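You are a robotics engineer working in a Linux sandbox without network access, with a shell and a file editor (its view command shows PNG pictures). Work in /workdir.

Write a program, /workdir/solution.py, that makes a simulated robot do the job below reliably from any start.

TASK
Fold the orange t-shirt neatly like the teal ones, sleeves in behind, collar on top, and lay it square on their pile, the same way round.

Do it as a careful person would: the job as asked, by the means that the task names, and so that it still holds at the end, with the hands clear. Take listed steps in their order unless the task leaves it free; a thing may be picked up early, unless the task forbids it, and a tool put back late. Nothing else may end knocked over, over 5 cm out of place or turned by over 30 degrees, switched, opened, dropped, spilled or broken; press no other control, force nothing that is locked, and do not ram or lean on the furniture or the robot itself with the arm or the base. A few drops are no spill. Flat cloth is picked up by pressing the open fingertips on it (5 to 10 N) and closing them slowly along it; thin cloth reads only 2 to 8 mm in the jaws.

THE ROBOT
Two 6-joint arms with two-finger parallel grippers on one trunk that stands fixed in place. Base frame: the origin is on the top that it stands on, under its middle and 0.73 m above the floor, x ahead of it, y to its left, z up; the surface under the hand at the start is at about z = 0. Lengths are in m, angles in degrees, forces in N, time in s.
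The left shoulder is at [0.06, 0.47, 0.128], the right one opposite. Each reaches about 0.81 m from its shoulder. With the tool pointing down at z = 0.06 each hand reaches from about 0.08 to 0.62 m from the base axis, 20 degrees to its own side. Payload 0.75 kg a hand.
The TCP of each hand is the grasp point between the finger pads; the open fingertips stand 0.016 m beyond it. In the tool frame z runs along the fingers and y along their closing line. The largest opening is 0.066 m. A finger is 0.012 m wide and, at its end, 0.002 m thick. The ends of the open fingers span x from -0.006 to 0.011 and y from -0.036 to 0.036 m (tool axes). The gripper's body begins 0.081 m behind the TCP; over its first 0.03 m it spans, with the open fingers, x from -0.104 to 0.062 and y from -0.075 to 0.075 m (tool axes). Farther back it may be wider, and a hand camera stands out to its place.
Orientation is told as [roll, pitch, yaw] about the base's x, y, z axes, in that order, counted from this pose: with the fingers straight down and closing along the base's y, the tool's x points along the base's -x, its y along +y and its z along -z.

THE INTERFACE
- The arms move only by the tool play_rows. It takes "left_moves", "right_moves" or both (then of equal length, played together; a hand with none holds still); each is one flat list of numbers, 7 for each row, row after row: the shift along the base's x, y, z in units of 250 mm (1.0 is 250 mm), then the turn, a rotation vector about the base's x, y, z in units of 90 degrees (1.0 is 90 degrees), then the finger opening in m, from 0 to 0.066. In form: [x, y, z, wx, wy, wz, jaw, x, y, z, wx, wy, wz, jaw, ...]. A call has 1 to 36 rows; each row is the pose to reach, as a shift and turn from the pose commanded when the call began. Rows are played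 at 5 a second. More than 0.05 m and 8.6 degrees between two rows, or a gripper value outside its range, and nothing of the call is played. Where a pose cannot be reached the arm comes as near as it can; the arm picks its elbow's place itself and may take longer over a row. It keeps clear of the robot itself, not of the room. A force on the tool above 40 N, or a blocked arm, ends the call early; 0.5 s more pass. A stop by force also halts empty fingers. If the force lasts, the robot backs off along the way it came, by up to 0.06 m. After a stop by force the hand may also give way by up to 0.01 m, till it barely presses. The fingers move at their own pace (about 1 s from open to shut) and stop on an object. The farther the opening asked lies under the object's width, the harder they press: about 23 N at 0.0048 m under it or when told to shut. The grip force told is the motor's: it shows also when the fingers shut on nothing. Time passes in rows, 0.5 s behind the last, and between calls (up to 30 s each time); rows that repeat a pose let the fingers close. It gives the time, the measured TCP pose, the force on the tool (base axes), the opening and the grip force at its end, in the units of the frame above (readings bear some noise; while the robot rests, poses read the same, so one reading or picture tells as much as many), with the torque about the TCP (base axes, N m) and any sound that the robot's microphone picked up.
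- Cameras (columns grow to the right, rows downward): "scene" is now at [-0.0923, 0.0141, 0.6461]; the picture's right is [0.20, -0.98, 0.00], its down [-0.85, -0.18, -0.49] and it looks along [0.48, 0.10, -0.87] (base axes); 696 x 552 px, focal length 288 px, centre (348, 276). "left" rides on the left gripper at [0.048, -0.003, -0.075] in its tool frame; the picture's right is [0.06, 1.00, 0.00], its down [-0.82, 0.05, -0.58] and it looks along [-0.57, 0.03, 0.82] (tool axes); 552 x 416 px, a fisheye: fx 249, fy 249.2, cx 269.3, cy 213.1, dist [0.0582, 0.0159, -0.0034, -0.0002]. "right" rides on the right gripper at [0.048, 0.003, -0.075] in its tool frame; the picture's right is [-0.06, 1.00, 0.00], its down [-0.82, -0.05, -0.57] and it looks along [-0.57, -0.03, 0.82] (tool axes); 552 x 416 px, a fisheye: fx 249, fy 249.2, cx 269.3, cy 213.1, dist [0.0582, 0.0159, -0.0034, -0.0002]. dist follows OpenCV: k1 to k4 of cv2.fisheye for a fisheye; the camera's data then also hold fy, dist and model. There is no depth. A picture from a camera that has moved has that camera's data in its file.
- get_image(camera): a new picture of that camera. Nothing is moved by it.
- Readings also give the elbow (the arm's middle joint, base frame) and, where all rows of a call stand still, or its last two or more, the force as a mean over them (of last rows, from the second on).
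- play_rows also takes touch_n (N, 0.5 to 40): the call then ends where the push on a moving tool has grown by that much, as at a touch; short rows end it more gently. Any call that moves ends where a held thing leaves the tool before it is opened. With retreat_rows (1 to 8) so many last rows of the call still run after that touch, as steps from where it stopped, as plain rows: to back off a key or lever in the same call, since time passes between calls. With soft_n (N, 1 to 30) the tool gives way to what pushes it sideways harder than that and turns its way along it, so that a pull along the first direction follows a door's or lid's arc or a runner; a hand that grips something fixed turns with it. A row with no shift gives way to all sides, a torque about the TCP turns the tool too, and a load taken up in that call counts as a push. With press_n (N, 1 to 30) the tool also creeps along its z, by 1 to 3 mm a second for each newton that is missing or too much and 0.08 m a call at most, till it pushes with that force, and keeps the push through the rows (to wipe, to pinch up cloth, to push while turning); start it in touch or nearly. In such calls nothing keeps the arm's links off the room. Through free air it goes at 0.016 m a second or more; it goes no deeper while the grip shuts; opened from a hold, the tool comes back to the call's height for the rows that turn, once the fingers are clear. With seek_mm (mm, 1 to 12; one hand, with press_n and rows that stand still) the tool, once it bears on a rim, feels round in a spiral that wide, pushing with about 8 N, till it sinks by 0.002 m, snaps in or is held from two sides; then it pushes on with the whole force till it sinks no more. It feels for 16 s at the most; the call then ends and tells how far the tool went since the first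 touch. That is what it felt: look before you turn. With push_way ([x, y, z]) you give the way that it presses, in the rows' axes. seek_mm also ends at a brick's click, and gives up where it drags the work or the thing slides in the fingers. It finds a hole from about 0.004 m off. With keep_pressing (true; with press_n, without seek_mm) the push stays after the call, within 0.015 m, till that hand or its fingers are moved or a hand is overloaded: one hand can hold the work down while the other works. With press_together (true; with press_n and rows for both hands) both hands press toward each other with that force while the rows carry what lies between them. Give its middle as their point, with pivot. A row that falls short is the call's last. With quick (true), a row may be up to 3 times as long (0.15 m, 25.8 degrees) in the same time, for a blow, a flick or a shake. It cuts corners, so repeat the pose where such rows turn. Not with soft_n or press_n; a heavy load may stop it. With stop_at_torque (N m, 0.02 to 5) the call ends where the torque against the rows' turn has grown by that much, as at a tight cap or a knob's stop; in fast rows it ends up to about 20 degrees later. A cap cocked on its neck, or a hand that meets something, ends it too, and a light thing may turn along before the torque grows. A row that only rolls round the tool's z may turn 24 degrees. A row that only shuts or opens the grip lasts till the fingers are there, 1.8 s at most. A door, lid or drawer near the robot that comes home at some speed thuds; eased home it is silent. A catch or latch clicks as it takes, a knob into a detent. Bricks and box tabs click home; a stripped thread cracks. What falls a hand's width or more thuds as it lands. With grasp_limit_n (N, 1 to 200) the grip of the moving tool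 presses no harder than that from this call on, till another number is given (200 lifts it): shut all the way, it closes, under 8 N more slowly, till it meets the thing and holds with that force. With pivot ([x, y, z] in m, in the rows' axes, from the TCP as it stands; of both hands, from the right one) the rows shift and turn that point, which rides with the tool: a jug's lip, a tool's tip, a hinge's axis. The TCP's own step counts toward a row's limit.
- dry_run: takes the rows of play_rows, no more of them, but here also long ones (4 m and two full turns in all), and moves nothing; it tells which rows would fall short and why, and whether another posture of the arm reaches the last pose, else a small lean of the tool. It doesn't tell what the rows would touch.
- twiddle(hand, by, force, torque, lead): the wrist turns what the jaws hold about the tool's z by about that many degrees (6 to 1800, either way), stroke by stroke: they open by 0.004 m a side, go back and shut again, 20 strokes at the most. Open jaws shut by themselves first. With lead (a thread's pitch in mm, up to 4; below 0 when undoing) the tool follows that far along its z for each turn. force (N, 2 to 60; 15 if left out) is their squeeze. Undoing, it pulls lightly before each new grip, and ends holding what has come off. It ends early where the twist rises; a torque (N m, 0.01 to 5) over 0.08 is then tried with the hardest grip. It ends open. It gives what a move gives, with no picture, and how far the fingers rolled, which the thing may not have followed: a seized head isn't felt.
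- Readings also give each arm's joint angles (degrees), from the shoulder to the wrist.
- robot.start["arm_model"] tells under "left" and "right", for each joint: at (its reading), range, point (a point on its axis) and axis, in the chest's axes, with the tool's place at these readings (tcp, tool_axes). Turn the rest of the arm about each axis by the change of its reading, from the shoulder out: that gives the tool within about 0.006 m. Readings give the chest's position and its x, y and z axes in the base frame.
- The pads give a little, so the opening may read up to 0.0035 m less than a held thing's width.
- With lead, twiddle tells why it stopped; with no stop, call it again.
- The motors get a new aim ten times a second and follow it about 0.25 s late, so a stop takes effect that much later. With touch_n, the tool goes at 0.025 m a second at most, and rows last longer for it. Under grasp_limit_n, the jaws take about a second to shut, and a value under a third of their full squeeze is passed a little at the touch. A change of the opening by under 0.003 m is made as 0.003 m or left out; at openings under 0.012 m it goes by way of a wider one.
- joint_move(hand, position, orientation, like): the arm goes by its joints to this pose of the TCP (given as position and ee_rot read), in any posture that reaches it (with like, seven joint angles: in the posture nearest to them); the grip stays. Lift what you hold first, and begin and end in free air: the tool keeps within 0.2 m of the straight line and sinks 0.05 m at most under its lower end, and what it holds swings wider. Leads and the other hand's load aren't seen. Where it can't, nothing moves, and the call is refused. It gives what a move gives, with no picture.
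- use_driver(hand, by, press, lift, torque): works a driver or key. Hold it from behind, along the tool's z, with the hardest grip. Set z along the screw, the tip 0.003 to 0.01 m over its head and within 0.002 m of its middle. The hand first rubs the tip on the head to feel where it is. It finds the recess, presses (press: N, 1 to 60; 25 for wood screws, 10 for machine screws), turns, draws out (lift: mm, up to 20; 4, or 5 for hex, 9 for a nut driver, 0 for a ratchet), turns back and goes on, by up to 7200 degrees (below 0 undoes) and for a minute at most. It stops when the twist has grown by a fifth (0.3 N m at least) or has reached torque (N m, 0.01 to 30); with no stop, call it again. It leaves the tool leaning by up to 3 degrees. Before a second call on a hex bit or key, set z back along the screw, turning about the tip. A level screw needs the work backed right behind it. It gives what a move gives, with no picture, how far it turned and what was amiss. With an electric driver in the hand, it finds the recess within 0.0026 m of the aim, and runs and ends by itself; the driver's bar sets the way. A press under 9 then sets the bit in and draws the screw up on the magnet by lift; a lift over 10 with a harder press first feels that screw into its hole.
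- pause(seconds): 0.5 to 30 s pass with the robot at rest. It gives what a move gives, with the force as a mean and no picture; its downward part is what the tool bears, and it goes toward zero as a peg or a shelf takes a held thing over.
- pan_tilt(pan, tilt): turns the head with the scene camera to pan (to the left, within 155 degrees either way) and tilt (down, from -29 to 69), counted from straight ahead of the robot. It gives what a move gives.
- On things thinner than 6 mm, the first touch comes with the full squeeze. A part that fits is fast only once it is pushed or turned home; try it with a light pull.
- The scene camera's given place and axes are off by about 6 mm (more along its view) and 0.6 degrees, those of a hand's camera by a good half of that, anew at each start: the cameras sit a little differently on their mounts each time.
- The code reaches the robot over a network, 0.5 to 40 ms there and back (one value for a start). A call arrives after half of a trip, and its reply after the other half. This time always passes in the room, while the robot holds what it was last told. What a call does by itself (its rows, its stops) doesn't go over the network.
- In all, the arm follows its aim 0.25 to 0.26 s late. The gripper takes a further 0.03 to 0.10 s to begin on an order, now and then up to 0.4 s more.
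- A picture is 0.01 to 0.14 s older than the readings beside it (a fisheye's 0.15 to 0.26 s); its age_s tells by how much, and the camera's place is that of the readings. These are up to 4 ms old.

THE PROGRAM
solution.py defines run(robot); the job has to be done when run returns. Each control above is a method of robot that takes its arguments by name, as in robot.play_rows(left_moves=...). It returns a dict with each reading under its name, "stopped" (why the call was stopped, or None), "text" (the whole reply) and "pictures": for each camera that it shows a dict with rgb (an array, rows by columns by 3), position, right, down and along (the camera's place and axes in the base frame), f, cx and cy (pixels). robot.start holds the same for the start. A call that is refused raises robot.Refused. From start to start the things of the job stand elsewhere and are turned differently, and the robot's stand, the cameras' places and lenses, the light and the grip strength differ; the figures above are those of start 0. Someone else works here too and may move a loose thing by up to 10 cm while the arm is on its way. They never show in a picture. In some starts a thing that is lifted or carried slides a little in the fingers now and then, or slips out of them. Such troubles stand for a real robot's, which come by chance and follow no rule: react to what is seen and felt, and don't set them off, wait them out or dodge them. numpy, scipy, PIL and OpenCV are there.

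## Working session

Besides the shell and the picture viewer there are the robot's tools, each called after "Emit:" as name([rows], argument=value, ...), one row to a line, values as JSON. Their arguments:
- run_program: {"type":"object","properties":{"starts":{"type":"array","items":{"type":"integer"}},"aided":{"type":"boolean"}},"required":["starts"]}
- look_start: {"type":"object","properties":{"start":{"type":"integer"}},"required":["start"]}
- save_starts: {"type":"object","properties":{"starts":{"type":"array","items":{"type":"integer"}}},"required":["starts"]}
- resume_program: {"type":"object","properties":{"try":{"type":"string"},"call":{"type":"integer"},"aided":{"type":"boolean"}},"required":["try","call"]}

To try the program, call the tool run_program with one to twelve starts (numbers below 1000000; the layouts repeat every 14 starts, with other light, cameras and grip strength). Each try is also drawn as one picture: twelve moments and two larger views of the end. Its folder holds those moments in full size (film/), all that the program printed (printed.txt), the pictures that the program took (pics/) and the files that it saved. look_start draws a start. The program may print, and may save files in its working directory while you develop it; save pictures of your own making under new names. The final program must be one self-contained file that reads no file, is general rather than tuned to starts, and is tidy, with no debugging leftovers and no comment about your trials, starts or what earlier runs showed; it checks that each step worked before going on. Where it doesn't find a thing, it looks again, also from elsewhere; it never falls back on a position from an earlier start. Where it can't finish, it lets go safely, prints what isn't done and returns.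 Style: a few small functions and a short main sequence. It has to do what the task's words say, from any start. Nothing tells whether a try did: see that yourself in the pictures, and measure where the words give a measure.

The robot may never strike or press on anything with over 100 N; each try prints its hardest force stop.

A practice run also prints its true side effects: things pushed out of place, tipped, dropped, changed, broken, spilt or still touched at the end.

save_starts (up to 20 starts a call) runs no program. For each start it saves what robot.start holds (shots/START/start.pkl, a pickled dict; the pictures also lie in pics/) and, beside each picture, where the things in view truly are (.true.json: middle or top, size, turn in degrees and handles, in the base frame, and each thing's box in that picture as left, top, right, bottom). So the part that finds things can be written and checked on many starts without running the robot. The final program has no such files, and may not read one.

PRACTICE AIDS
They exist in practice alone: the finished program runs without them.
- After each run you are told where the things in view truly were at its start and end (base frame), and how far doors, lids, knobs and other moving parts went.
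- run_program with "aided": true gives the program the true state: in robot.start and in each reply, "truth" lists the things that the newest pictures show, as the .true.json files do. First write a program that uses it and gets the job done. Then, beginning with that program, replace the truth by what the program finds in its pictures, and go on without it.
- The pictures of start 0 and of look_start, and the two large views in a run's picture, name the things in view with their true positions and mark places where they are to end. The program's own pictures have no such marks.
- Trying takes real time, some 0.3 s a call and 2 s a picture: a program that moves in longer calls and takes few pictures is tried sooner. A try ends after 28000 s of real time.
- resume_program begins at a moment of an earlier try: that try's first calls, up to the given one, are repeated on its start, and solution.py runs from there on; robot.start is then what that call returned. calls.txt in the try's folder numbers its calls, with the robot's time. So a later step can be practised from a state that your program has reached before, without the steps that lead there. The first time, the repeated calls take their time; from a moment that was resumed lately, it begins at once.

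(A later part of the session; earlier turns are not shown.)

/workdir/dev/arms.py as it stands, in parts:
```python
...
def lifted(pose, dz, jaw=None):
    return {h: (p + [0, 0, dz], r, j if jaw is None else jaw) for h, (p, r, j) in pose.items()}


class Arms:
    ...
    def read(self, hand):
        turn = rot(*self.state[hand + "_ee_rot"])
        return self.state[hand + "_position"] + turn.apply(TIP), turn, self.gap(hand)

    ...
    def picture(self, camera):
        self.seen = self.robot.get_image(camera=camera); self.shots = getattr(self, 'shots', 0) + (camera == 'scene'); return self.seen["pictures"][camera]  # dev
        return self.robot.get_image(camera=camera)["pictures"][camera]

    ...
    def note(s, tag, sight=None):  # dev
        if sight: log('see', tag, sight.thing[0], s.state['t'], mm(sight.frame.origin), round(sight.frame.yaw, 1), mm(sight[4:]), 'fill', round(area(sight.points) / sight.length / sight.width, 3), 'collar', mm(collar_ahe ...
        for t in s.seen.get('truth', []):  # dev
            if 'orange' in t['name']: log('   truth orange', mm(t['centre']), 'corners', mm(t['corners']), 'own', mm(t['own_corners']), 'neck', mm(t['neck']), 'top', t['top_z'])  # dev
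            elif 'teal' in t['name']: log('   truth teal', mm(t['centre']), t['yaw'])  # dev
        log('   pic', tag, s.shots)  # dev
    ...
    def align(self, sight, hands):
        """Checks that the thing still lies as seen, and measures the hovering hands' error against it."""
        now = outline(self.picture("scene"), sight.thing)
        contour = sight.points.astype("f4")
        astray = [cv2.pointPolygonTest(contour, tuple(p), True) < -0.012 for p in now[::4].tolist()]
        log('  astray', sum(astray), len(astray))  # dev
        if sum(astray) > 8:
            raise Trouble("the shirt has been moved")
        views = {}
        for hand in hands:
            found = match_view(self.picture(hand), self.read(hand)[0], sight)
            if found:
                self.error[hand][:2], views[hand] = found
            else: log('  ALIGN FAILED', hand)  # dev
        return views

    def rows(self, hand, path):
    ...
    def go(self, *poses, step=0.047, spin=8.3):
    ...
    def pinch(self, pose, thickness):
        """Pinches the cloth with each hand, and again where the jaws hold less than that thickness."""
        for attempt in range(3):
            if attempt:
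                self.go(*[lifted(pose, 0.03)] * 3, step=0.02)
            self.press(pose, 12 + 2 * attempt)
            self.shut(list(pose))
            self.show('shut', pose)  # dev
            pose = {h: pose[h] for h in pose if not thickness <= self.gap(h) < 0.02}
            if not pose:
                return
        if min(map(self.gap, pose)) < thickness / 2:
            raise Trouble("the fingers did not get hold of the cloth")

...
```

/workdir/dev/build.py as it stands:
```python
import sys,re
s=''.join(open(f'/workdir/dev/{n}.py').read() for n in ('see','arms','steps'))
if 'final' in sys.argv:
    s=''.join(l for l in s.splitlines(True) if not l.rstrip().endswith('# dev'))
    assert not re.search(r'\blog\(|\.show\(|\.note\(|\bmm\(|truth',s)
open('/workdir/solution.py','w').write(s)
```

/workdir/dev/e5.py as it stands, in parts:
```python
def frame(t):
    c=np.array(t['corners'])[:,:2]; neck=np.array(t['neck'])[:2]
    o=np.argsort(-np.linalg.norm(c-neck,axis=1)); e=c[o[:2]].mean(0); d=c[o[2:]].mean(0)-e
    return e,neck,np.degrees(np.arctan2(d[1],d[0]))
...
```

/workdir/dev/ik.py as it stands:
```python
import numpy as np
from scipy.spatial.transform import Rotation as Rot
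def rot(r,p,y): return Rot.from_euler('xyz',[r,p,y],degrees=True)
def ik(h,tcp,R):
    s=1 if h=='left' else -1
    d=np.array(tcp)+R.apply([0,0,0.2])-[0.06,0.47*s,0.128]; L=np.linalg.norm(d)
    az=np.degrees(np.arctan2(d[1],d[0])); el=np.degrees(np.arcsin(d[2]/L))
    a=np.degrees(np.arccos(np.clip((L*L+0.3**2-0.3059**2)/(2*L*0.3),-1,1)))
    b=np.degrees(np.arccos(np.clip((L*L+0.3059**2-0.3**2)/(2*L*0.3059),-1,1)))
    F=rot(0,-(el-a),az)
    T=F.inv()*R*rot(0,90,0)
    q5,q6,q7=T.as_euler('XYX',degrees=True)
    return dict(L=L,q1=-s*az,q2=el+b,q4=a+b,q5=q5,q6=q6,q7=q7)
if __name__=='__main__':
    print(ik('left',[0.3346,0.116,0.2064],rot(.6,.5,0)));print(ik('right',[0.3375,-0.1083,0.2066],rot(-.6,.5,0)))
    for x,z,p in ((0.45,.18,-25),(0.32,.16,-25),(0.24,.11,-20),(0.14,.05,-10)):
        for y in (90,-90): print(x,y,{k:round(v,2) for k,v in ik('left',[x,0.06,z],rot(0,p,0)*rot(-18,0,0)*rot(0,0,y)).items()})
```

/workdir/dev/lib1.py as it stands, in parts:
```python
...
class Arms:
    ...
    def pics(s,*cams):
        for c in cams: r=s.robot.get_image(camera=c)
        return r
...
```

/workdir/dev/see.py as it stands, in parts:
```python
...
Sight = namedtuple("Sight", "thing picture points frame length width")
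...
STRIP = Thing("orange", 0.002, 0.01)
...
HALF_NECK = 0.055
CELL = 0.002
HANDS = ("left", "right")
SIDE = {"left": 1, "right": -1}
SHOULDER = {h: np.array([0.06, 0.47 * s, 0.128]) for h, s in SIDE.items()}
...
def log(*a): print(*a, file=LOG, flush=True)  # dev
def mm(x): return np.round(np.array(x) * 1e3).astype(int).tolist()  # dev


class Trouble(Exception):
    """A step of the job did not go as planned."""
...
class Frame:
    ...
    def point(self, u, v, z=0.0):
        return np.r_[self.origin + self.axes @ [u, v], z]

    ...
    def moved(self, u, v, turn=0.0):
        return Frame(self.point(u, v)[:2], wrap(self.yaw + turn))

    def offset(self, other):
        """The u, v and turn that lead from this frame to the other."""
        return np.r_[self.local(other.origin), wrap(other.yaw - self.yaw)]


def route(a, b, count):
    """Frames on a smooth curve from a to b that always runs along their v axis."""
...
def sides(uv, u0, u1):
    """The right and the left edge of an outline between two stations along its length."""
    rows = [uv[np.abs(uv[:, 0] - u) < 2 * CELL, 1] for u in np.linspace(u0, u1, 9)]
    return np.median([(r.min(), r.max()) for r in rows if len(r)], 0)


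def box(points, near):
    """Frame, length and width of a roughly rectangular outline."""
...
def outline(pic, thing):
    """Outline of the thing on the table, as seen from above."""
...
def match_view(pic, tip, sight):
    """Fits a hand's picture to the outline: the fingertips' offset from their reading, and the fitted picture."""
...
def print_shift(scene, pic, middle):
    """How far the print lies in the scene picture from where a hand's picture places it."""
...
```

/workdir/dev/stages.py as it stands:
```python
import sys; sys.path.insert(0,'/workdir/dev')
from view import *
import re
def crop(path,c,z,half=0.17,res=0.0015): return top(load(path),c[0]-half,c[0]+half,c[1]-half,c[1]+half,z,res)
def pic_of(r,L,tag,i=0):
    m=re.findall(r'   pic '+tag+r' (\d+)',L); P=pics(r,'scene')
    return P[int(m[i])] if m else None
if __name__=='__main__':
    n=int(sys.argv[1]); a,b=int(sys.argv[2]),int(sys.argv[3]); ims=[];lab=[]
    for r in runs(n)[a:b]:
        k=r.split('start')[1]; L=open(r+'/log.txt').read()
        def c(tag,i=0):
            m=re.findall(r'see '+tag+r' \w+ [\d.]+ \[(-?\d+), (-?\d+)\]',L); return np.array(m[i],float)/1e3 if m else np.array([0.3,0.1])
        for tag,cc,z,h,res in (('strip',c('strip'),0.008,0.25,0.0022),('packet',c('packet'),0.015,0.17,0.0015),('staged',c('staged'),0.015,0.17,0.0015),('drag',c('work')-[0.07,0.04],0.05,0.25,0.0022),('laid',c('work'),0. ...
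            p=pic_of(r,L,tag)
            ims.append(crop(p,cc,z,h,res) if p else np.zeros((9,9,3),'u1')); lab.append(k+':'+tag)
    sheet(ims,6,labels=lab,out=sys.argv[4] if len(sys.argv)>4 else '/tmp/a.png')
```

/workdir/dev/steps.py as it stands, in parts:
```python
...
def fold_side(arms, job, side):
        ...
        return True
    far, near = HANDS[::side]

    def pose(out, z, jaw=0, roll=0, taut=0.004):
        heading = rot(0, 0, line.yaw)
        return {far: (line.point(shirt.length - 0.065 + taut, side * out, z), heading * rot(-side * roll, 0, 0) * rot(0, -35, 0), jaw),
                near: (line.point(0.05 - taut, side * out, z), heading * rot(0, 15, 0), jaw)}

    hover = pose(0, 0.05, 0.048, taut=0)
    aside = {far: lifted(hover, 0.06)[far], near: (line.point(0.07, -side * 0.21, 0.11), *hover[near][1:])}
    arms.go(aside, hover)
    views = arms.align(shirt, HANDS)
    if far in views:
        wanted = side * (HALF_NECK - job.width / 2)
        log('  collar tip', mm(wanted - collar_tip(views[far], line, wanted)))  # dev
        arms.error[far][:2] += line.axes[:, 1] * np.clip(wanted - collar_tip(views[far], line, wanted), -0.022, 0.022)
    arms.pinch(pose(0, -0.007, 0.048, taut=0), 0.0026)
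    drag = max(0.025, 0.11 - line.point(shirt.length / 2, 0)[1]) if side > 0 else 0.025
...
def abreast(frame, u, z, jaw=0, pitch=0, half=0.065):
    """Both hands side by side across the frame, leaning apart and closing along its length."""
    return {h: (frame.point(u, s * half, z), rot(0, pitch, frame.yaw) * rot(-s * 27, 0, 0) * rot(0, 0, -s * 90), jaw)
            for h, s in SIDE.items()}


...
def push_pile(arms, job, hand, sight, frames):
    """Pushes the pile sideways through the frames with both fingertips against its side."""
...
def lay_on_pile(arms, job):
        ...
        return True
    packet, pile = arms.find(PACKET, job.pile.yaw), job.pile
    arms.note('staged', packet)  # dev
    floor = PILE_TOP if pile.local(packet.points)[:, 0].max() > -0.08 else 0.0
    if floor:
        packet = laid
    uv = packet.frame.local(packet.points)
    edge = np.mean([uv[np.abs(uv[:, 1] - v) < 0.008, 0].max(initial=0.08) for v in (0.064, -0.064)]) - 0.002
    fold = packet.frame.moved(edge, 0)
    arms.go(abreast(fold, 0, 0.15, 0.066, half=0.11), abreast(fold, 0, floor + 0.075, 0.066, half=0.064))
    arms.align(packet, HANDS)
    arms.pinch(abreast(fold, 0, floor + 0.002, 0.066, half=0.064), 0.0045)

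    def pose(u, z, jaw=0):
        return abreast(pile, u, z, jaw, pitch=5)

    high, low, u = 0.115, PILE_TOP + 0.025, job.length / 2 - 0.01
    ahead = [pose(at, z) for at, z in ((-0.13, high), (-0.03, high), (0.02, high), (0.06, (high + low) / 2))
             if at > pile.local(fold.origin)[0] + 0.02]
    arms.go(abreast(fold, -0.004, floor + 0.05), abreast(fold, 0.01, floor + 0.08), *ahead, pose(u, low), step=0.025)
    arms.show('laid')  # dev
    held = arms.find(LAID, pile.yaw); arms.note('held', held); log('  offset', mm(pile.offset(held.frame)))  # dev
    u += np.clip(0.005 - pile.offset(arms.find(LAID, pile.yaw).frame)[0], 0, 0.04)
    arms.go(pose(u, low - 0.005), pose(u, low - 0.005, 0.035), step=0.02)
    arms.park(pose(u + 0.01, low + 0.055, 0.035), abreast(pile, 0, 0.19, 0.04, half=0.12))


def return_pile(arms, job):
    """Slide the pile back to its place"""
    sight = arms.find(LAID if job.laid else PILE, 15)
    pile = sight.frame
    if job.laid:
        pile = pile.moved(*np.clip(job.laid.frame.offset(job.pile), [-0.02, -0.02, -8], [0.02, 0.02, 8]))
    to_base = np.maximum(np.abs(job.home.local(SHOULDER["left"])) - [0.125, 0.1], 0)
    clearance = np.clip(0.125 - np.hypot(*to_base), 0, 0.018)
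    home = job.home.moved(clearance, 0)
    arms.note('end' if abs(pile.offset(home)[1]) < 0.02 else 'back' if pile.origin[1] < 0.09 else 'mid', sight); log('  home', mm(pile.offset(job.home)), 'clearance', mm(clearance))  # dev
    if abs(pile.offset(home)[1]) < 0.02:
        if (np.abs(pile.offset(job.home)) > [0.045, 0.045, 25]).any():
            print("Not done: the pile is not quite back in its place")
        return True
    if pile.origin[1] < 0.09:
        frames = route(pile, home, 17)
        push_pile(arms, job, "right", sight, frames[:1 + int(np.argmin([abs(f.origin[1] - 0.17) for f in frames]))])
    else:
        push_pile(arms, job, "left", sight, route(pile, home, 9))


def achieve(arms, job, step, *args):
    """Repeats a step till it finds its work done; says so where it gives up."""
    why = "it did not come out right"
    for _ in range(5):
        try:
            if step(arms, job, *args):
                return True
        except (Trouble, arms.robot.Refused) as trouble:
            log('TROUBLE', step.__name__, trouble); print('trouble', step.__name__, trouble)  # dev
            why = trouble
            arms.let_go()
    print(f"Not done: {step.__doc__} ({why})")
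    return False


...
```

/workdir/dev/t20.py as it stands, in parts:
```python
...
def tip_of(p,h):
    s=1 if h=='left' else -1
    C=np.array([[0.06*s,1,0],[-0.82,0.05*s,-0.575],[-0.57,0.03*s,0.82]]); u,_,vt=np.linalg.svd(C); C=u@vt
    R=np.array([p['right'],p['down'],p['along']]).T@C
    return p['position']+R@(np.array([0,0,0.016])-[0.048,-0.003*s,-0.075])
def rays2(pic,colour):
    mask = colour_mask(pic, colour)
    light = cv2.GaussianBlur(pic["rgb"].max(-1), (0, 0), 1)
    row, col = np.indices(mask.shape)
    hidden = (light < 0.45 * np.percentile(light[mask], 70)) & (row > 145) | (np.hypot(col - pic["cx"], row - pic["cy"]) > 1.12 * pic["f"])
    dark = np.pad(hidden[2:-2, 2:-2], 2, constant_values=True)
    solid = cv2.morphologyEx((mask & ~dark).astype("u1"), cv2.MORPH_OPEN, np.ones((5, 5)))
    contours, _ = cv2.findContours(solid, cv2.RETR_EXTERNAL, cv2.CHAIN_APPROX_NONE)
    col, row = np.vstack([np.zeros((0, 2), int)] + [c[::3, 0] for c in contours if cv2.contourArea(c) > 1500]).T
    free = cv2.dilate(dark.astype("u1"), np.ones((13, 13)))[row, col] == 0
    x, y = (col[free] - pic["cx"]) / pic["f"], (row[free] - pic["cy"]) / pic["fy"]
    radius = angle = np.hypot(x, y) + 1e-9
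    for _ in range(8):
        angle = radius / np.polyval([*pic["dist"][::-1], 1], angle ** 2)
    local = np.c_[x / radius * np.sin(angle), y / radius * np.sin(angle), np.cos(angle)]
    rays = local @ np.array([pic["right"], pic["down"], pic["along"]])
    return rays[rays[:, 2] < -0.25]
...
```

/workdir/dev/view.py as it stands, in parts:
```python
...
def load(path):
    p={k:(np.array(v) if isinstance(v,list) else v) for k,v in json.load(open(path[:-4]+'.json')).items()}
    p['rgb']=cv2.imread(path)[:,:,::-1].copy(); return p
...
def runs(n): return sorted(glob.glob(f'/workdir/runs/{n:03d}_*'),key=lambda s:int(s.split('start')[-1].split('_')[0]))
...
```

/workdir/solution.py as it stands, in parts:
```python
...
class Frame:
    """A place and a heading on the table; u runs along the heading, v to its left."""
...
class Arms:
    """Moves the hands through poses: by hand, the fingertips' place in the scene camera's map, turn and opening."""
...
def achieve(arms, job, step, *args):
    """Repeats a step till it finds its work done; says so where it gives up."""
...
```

View /tmp/a.png

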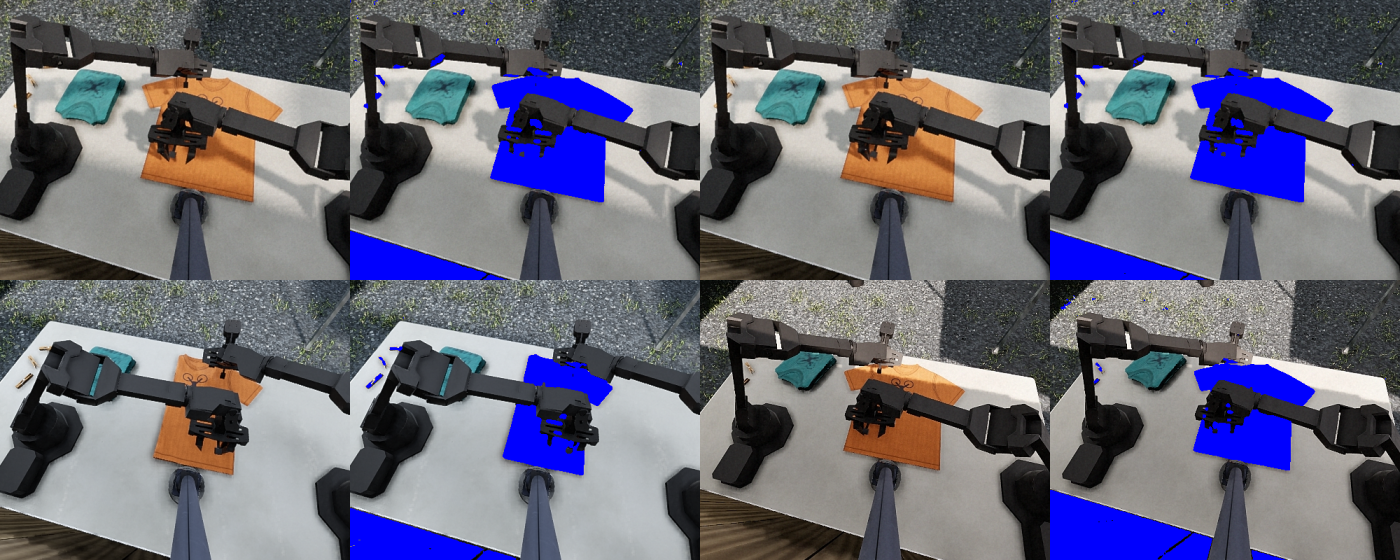

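```bash
cd /workdir && for n in see arms steps; do cp dev/$n.py dev/${n}_018.py; done && python3 - <<'EOF'
import re
def sub(path, old, new):
    s=open(path).read(); assert s.count(old)==1,(path,old,s.count(old)); open(path,'w').write(s.replace(old,new))
sub('dev/see.py','''    light = cv2.GaussianBlur(pic["rgb"].max(-1), (0, 0), 1)
    dark = np.pad((light < 0.45 * np.percentile(light[mask], 70))[2:-2, 2:-2], 2, constant_values=True)
    solid = cv2.morphologyEx((mask & ~dark).astype("u1"), cv2.MORPH_OPEN, np.ones((5, 5)))
''','''    light, (row, col) = cv2.GaussianBlur(pic["rgb"].max(-1), (0, 0), 1), np.indices(mask.shape)
    fingers = (light < 0.45 * np.percentile(light[mask], 70)) & (row > FINGERTIP_ROW)
    rim = np.hypot(col - pic["cx"], row - pic["cy"]) > 1.12 * pic["f"]
    hidden = np.pad((fingers | rim)[2:-2, 2:-2], 2, constant_values=True)
    solid = cv2.morphologyEx((mask & ~hidden).astype("u1"), cv2.MORPH_OPEN, np.ones((5, 5)))
''')
sub('dev/see.py','cv2.dilate(dark.astype("u1")','cv2.dilate(hidden.astype("u1")')
sub('dev/see.py','CELL = 0.002\n','CELL = 0.002\nFINGERTIP_ROW = 145\n')
sub('dev/arms.py','''        now = outline(self.picture("scene"), sight.thing)
        contour = sight.points.astype("f4")
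        astray = [cv2.pointPolygonTest(contour, tuple(p), True) < -0.012 for p in now[::4].tolist()]
        log('  astray', sum(astray), len(astray))  # dev
        if sum(astray) > 8:
            raise Trouble("the shirt has been moved")
        views = {}
        for hand in hands:
            found = match_view(self.picture(hand), self.read(hand)[0], sight)
            if found:
                self.error[hand][:2], views[hand] = found
            else: log('  ALIGN FAILED', hand)  # dev
        return views
''','''        now, contour = outline(self.picture("scene"), sight.thing), sight.points.astype("f4")
        astray = sum(cv2.pointPolygonTest(contour, tuple(p), True) < -0.012 for p in now.tolist())
        fits = {hand: match_view(self.picture(hand), self.read(hand)[0], sight) for hand in hands}
        log('  astray', astray, len(now), [h for h in hands if not fits[h]] and 'ALIGN FAILED')  # dev
        if astray > (0.15 if all(fits.values()) else 0.05) * len(now):
            raise Trouble("the shirt has been moved")
        views = {}
        for hand in filter(fits.get, hands):
            self.error[hand][:2], views[hand] = fits[hand]
        return views
''')
sub('dev/arms.py','''        """Pinches the cloth with each hand, and again where the jaws hold less than that thickness."""
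        for attempt in range(3):
            if attempt:
''','''        """Pinches the cloth with each hand; where the jaws hold less than that thickness, again a bit farther in."""
        for attempt in range(3):
            if attempt:
                for hand, (_, turn, _) in pose.items():
                    self.error[hand][:2] -= turn.apply([0, 0, -0.012])[:2]
''')
sub('dev/steps.py','hover = pose(0, 0.05, 0.048, taut=0)\n    aside = {far: lifted(hover, 0.06)[far],','hover = pose(0, 0.062, 0.048, taut=0)\n    aside = {far: lifted(hover, 0.048)[far],')
sub('dev/steps.py','''    fold = packet.frame.moved(edge, 0)
    arms.go(abreast(fold, 0, 0.15, 0.066, half=0.11), abreast(fold, 0, floor + 0.075, 0.066, half=0.064))
    arms.align(packet, HANDS)
    arms.pinch(abreast(fold, 0, floor + 0.002, 0.066, half=0.064), 0.0045)

    def pose(u, z, jaw=0):
        return abreast(pile, u, z, jaw, pitch=5)
''','''    fold = packet.frame.moved(edge, sides(uv, edge - 0.055, edge - 0.02).mean())
    arms.go(abreast(fold, 0, 0.15, 0.066, half=0.11), abreast(fold, 0, floor + 0.075, 0.066, half=0.064))
    arms.align(packet, HANDS)
    arms.pinch(abreast(fold, 0, floor + 0.002, 0.066, half=0.056), 0.0045)

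    def pose(u, z, jaw=0, frame=pile):
        return abreast(frame, u, z, jaw, pitch=5 if frame is pile else 0, half=0.057)
''')
sub('dev/steps.py','arms.go(abreast(fold, -0.004, floor + 0.05), abreast(fold, 0.01, floor + 0.08), *ahead,','arms.go(pose(-0.004, floor + 0.05, frame=fold), pose(0.01, floor + 0.08, frame=fold), *ahead,')
s=open('dev/steps.py').read()
a=s.index('    to_base = '); b=s.index('    if pile.origin[1] < 0.09:\n')
s=s[:a]+'''    collar_to_base = np.linalg.norm((job.home.point(-0.125, HALF_NECK) - SHOULDER["left"])[:2])
    home = job.home.moved(np.clip(0.125 - collar_to_base, 0, 0.016), 0)
    arms.note('end' if abs(pile.offset(home)[1]) < 0.02 else 'back' if pile.origin[1] < 0.09 else 'mid', sight); log('  home', mm(pile.offset(job.home)), 'clearance', mm(job.home.offset(home)[0]))  # dev
    beside = abs(pile.offset(home)[1]) < 0.02
    if beside and (np.abs(pile.offset(job.home)) < [0.034, 0.03, 22]).all():
        return True
    if beside:
        push_pile(arms, job, "left", sight, route(pile, home.moved(0, -0.2), 9))
    el'''+s[b+4:]
s=s.replace('    for _ in range(5):\n        try:','    for _ in range(7):\n        try:')
open('dev/steps.py','w').write(s)
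EOF
sed -n '/^def return_pile/,/^def achieve/p' dev/steps.py; python3 dev/build.py && cat > dev/t25.py <<'EOF'
import sys,re; sys.path.insert(0,'/workdir/dev')
from t20 import tip_of
from stages import *
import see, see_018
from see import *
for r in runs(18):
    L=open(r+'/log.txt').read(); s=pic_of(r,L,'strip'); out=r[-2:]
    for M in (see_018,see):
        pic=load(s); pts=M.outline(pic,STRIP); S=Sight(STRIP,pic,pts,*box(pts,0)); ridge=S.frame.moved(S.length/2-0.215,0)
        for h in HANDS:
            p=load([x for x in pics(r,h) if x>s][0]); f=M.match_view(p,tip_of(p,h),S)
            if not f: out+=' fail'; continue
            sh=M.print_shift(pic,f[1],ridge.point(0.03,SIDE[h]*0.03,0.008))@ridge.axes; e=f[0]@ridge.axes
            out+=f" | u {e[0]*1e3:4.0f}{sh[0]*1e3:+4.0f}={(e[0]+sh[0])*1e3:4.0f} v {e[1]*1e3:4.0f}{sh[1]*1e3:+4.0f}"
        out+='  ||'
    print(out)
EOF
python3 dev/t25.py
```

```text
def return_pile(arms, job):
    """Slide the pile back to its place"""
    sight = arms.find(LAID if job.laid else PILE, 15)
    pile = sight.frame
    if job.laid:
        pile = pile.moved(*np.clip(job.laid.frame.offset(job.pile), [-0.02, -0.02, -8], [0.02, 0.02, 8]))
    collar_to_base = np.linalg.norm((job.home.point(-0.125, HALF_NECK) - SHOULDER["left"])[:2])
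    home = job.home.moved(np.clip(0.125 - collar_to_base, 0, 0.016), 0)
    arms.note('end' if abs(pile.offset(home)[1]) < 0.02 else 'back' if pile.origin[1] < 0.09 else 'mid', sight); log('  home', mm(pile.offset(job.home)), 'clearance', mm(job.home.offset(home)[0]))  # dev
    beside = abs(pile.offset(home)[1]) < 0.02
    if beside and (np.abs(pile.offset(job.home)) < [0.034, 0.03, 22]).all():
        return True
    if beside:
        push_pile(arms, job, "left", sight, route(pile, home.moved(0, -0.2), 9))
    elif pile.origin[1] < 0.09:
        frames = route(pile, home, 17)
        push_pile(arms, job, "right", sight, frames[:1 + int(np.argmin([abs(f.origin[1] - 0.17) for f in frames]))])
    else:
        push_pile(arms, job, "left", sight, route(pile, home, 9))


def achieve(arms, job, step, *args):
76 | u    7  -3=   4 v    0  +3 | u    6  -8=  -2 v  -14  -5  || | u    3  -2=   1 v   -3  -1 | u    0  -3=  -3 v  -16  -4  ||
77 | u    8  +5=  13 v    5  +5 | u    5  +4=   8 v   -6  -4  || | u    3 +10=  12 v    4  +6 | u    3  +5=   8 v   -7  -5  ||
78 | u    9  -1=   9 v   -3 +10 | u   16 -10=   6 v   -0  +1  || | u    3  +4=   7 v   -0  +8 | u    3  +1=   4 v    3  -1  ||
79 | u    9  +4=  13 v   14  +2 | u    2  +4=   6 v    5  -2  || | u    5  +7=  12 v   10  +4 | u   -0  +8=   8 v    5  -3  ||
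80 | u    7  +6=  14 v   -6 +10 | u   14  -4=  10 v   10 -10  || | u    2 +10=  12 v   -4  +8 | u    4  +5=   9 v    5  -7  ||
81 | u   24 -19=   5 v    3  +7 | u   32 -20=  12 v    0  +0  || | u   10  -6=   4 v   13  +0 | u    5  +1=   6 v    3  -3  ||
82 | u   16  -8=   8 v   -1  -1 | u    8  -2=   6 v   -0 -10  || | u    6  +1=   7 v    1  -3 | u    0  +5=   5 v    3 -10  ||
83 | u   12  -7=   5 v    2  +5 | u    7  -6=   1 v   14  +0  || | u    6  -1=   5 v    6  +3 | u    3  -1=   2 v   15  -9  ||
84 | u    5  -2=   3 v    1  -1 | u   -2  +2=   1 v  -15 +10  || | u    1  +1=   2 v    1  -2 | u   -2  +3=   1 v   -4  +1  ||
85 | u    9  -1=   8 v   -1  +5 | u    5  +4=   9 v    3  -1  || | u    4  +3=   7 v   -6  +9 | u    1  +9=  10 v    2  -1  ||
86 | u    5  -6=  -1 v   -4  +5 | u    6  -8=  -2 v    6  -8  || | u    2  -3=  -1 v   -4  +6 | u   -1  -3=  -4 v    8  -8  ||
88 | u    1  +5=   6 v   14  -3 | u    1  +1=   2 v   14  -3  || | u    1  +3=   4 v    6  -1 | u   -1  +4=   3 v   11  -4  ||
```

```bash
cd /workdir && tail -8 runs/018_start85/calls.txt | cut -c1-150; grep "see work\|see laid\|see push" runs/018_start85/log.txt; python3 dev/fake.py 0 1 2 4 2>&1 | tail -8; python3 dev/build.py; cat >> solution.py <<'EOF'


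def run(robot):
    arms = Arms(robot)
    job = SimpleNamespace(pile=Frame([0.355, -0.032], 27), heading=180, home=Frame([0.309, 0.396], 21), laid=None)
    job.laid = SimpleNamespace(frame=Frame([0.361, -0.015], 23.8))
    achieve(arms, job, return_pile)
EOF
```

```text
97 149.8 s get_image
98 153.1 s play_rows
99 153.1 s get_image
100 153.2 s get_image
101 154.8 s play_rows
102 159.1 s play_rows
103 163.8 s play_rows
104 163.8 s get_image
see push teal 85.4 [309, 396] 21.4 [208, 176] fill 0.939 collar -5
see work teal 99.2 [358, -34] 27.8 [212, 178] fill 0.929 collar -10
see laid orange 131.4 [361, -15] 23.8 [234, 173] fill 0.886 collar -8
  t 86.4 ['achieve', 'lay_on_pile'] {'hands': (0, np.float64(0.016))}
The shirt lies folded on the pile
2 126
  t 82.6 ['achieve', 'lay_on_pile', 'pinch', 'press'] {'hands': (5, np.float64(0.015))}
  t 84.3 ['achieve', 'lay_on_pile', 'pinch'] {'hands': (11, np.float64(0.015))}
  t 87.2 ['achieve', 'lay_on_pile'] {'hands': (0, np.float64(0.016))}
The shirt lies folded on the pile
4 125
```

Emit:
resume_program(try="018_start85", call=104, aided=true)

```text
start 85: the program ran to its end; ended at 256 s after 50 calls; force stops 1, the hardest at 40 N; side effects: crew pile was pushed out of place; picture: runs/019_start85/film.png
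truly, at the start (base frame, m): orange t-shirt middle [0.291, 0.0, 0.002], its own corners (two of the hem, then the upper outer ends) [[0.054, 0.159, 0.002], [0.065, -0.174, 0.002], [0.415, -0.248, 0.003], [0.397, 0.256, 0.003]], the middle of its top edge [0.494, 0.007, 0.002], 100% lying open; folded teal t-shirt middle [0.305, 0.4, 0.031], turned 111.0 degrees; folded teal t-shirt middle [0.307, 0.396, 0.01], turned 108.0 degrees
truly, at the end (base frame, m): orange t-shirt middle [0.352, 0.198, 0.054], its own corners (two of the hem, then the upper outer ends) [[0.264, 0.141, 0.051], [0.272, 0.157, 0.05], [0.31, 0.182, 0.063], [0.35, 0.157, 0.061]], the middle of its top edge [0.244, 0.177, 0.049], 25% lying open; folded teal t-shirt middle [0.337, 0.164, 0.031], turned 107.0 degrees; folded teal t-shirt middle [0.334, 0.18, 0.01], turned 106.0 degrees
trouble return_pile stopped in row 19 (left hand): the force on the tool passed its limit at 40 N (the readings are from after the stop); the commanded pose is now the measured one
Not done: Slide the pile back to its place (stopped in row 19 (left hand): the force on the tool passed its limit at 40 N (the readings are from after the stop); the commanded pose is now the measured one)
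```

```bash
cd /workdir && grep -v "truth orange" runs/019_start85/log.txt | cut -c1-220; cat runs/019_start85/calls.txt | tail -50 | head -5
```

```text
see end orange 163.8 [357, 424] 12.2 [219, 167] fill 0.924 collar 0
   truth teal [347, 409, 31] 100.0
   truth teal [347, 404, 10] 101.0
   pic end 1
  home [-40, -2, 5648] clearance 0
  push left u [21, 17, 10, 4, -3, -10, -16, -23, -27] yaws [15, 10, 7, 5, 5, 7, 10, 15, 21] from [347, 408] goal [381, 209]
  align hand [ -2.  -25.5  -4.3] [ 9.7 -0.6 -1.4] [0.6 1. ] 84
  astray 0 358 []
low t=169.6 l tip=[333, 565, 16] aim=[335, 565, 0] rot=[-1.5, -17.6, -74.6] F=[2.0, 1.2, 3.8] gap=0.0646 gf=0.0
pushed t=173.9 l tip=[322, 312, 18] aim=[326, 309, 8] rot=[-2.7, -17.0, -68.7] F=[1.5, 0.3, 0.1] gap=0.0646 gf=0.1
see mid orange 177.1 [357, 233] 19.7 [224, 169] fill 0.909 collar -5
   truth teal [348, 212, 31] 109.0
   truth teal [348, 221, 10] 108.0
   pic mid 3
  home [32, 181, -1872] clearance 0
  push left u [-28, -24, -17, -9, -1, 7, 14, 22, 26] yaws [23, 17, 12, 9, 8, 9, 11, 15, 21] from [350, 217] goal [309, 396]
  align hand [ 9.6  4.7 -0.3] [-1.4  2.  -1.5] [0.7 1.5] 70
  astray 0 356 []
low t=182.6 l tip=[364, 85, 14] aim=[365, 81, 0] rot=[-1.4, -18.3, 113.1] F=[1.7, -1.7, 2.7] gap=0.0657 gf=0.0
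pushed t=186.9 l tip=[354, 315, 16] aim=[356, 317, 8] rot=[-0.5, -18.6, 110.0] F=[3.8, -7.2, 4.2] gap=0.0655 gf=0.1
see end orange 191.1 [377, 430] 11.1 [219, 166] fill 0.926 collar -3
   truth teal [366, 407, 31] 97.0
   truth teal [364, 400, 10] 97.0
   pic end 5
  home [-61, -3, 6716] clearance 0
  push left u [30, 28, 18, 7, -3, -14, -25, -30, -30] yaws [14, 6, 0, -3, -3, -1, 4, 11, 21] from [368, 414] goal [381, 209]
  align hand [ -5.2 -31.8  -4.8] [10.2 -1.2 -1. ] [0.7 1.3] 78
  astray 0 364 []
low t=195.8 l tip=[368, 580, 15] aim=[370, 579, 0] rot=[-1.6, -17.6, -75.5] F=[1.5, 0.8, 3.6] gap=0.0649 gf=0.1
   !! 200.1 stopped in row 19 (left hand): the force on the tool passed its limit at 40 N (the readings are from after the stop); the commanded pose is now the measured one ['stops so far: 1, the hardest at 40 N', 'stopp
TROUBLE return_pile stopped in row 19 (left hand): the force on the tool passed its limit at 40 N (the readings are from after the stop); the commanded pose is now the measured one
   !! 204.0 None ['stops so far: 1, the hardest at 40 N']
see mid orange 204.0 [340, 269] 15.2 [220, 167] fill 0.925 collar -2
   truth teal [329, 245, 31] 102.0
   truth teal [333, 264, 10] 103.0
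   pic mid 7
  home [24, 143, 2619] clearance 0
  push left u [-30, -30, -21, -10, 2, 13, 25, 30, 30] yaws [18, 12, 7, 4, 4, 5, 8, 14, 21] from [332, 253] goal [309, 396]
   !! 207.8 None ['stops so far: 1, the hardest at 40 N']
  align hand [14.2 -2.4  0.7] [-1.6  2.9 -3.4] [0.8 1.4] 60
  astray 0 356 []
   !! 209.5 None ['stops so far: 1, the hardest at 40 N']
low t=209.5 l tip=[335, 124, 9] aim=[330, 122, 0] rot=[0.8, -16.8, 107.9] F=[1.8, -0.9, 19.1] gap=0.0645 gf=0.0
   !! 213.5 None ['stops so far: 1, the hardest at 40 N']
pushed t=213.5 l tip=[357, 320, 5] aim=[355, 325, 8] rot=[1.8, -16.9, 110.4] F=[5.4, -10.0, 2.5] gap=0.0647 gf=1.0
   !! 217.6 None ['stops so far: 1, the hardest at 40 N']
see end orange 217.6 [385, 440] 6.8 [220, 165] fill 0.922 collar 2
   truth teal [370, 417, 31] 93.0
   truth teal [373, 411, 10] 97.0
   pic end 9
  home [-69, -18, 11044] clearance 0
  push left u [29, 24, 14, 4, -5, -15, -25, -30, -30] yaws [10, 2, -3, -5, -5, -2, 3, 11, 21] from [374, 426] goal [381, 209]
   !! 220.6 None ['stops so far: 1, the hardest at 40 N']
  align hand [-3.2  4.4 -1.8] [ 6.2 -2.2 -1.6] [0.7 1.1] 59
  astray 0 365 []
   !! 222.4 None ['stops so far: 1, the hardest at 40 N']
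low t=222.4 l tip=[388, 555, 7] aim=[383, 554, 0] rot=[0.6, -16.1, -79.8] F=[-0.9, 2.1, 15.7] gap=0.065 gf=0.6
   !! 226.7 None ['stops so far: 1, the hardest at 40 N']
pushed t=226.7 l tip=[328, 280, 10] aim=[324, 278, 8] rot=[0.1, -16.0, -69.0] F=[2.3, 0.3, 2.5] gap=0.0645 gf=0.0
   !! 229.8 None ['stops so far: 1, the hardest at 40 N']
see mid orange 229.8 [347, 196] 19.7 [222, 166] fill 0.916 collar -8
   truth teal [338, 165, 31] 107.0
   truth teal [339, 178, 10] 106.0
   pic mid 11
  home [56, 212, -1885] clearance 0
  push left u [-30, -30, -20, -10, -1, 9, 19, 29, 30] yaws [23, 14, 7, 3, 1, 2, 6, 12, 21] from [340, 179] goal [309, 396]
   !! 233.7 None ['stops so far: 1, the hardest at 40 N']
  align hand [ 8.2 -6.8 -1.7] [-0.6  1.7 -3.2] [1.1 2.2] 92
  astray 0 332 []
   !! 235.2 None ['stops so far: 1, the hardest at 40 N']
low t=235.2 l tip=[360, 55, 11] aim=[355, 55, 0] rot=[0.7, -16.3, 112.6] F=[4.2, -5.8, 19.6] gap=0.0659 gf=0.0
   !! 239.5 None ['stops so far: 1, the hardest at 40 N']
pushed t=239.5 l tip=[361, 323, 5] aim=[361, 330, 8] rot=[1.6, -16.7, 110.1] F=[4.1, -9.8, 2.8] gap=0.066 gf=0.0
   !! 244.2 None ['stops so far: 1, the hardest at 40 N']
see end orange 244.2 [373, 444] 13.7 [220, 162] fill 0.918 collar 4
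   truth teal [360, 416, 31] 98.0
   truth teal [362, 412, 10] 100.0
   pic end 13
  home [-62, -15, 4082] clearance 0
  push left u [30, 29, 18, 8, -2, -12, -22, -30, -30] yaws [17, 8, 2, -2, -3, -1, 4, 11, 21] from [364, 428] goal [381, 209]
   !! 247.0 None ['stops so far: 1, the hardest at 40 N']
  align hand [-3.4  3.1 -2. ] [ 6.2 -2.2 -2. ] [0.6 1.2] 58
  astray 0 362 []
   !! 248.5 None ['stops so far: 1, the hardest at 40 N']
low t=248.5 l tip=[362, 560, 7] aim=[358, 558, 0] rot=[0.7, -16.2, -72.9] F=[-0.1, 2.0, 14.1] gap=0.066 gf=0.1
   !! 252.8 None ['stops so far: 1, the hardest at 40 N']
pushed t=252.8 l tip=[326, 282, 10] aim=[324, 279, 8] rot=[0.0, -16.1, -69.1] F=[0.5, 1.0, 2.2] gap=0.066 gf=0.1
   !! 256.5 None ['stops so far: 1, the hardest at 40 N']
105 164.8 s pan_tilt
106 164.8 s get_image
107 167.8 s play_rows
108 167.9 s get_image
109 168.0 s get_image
```

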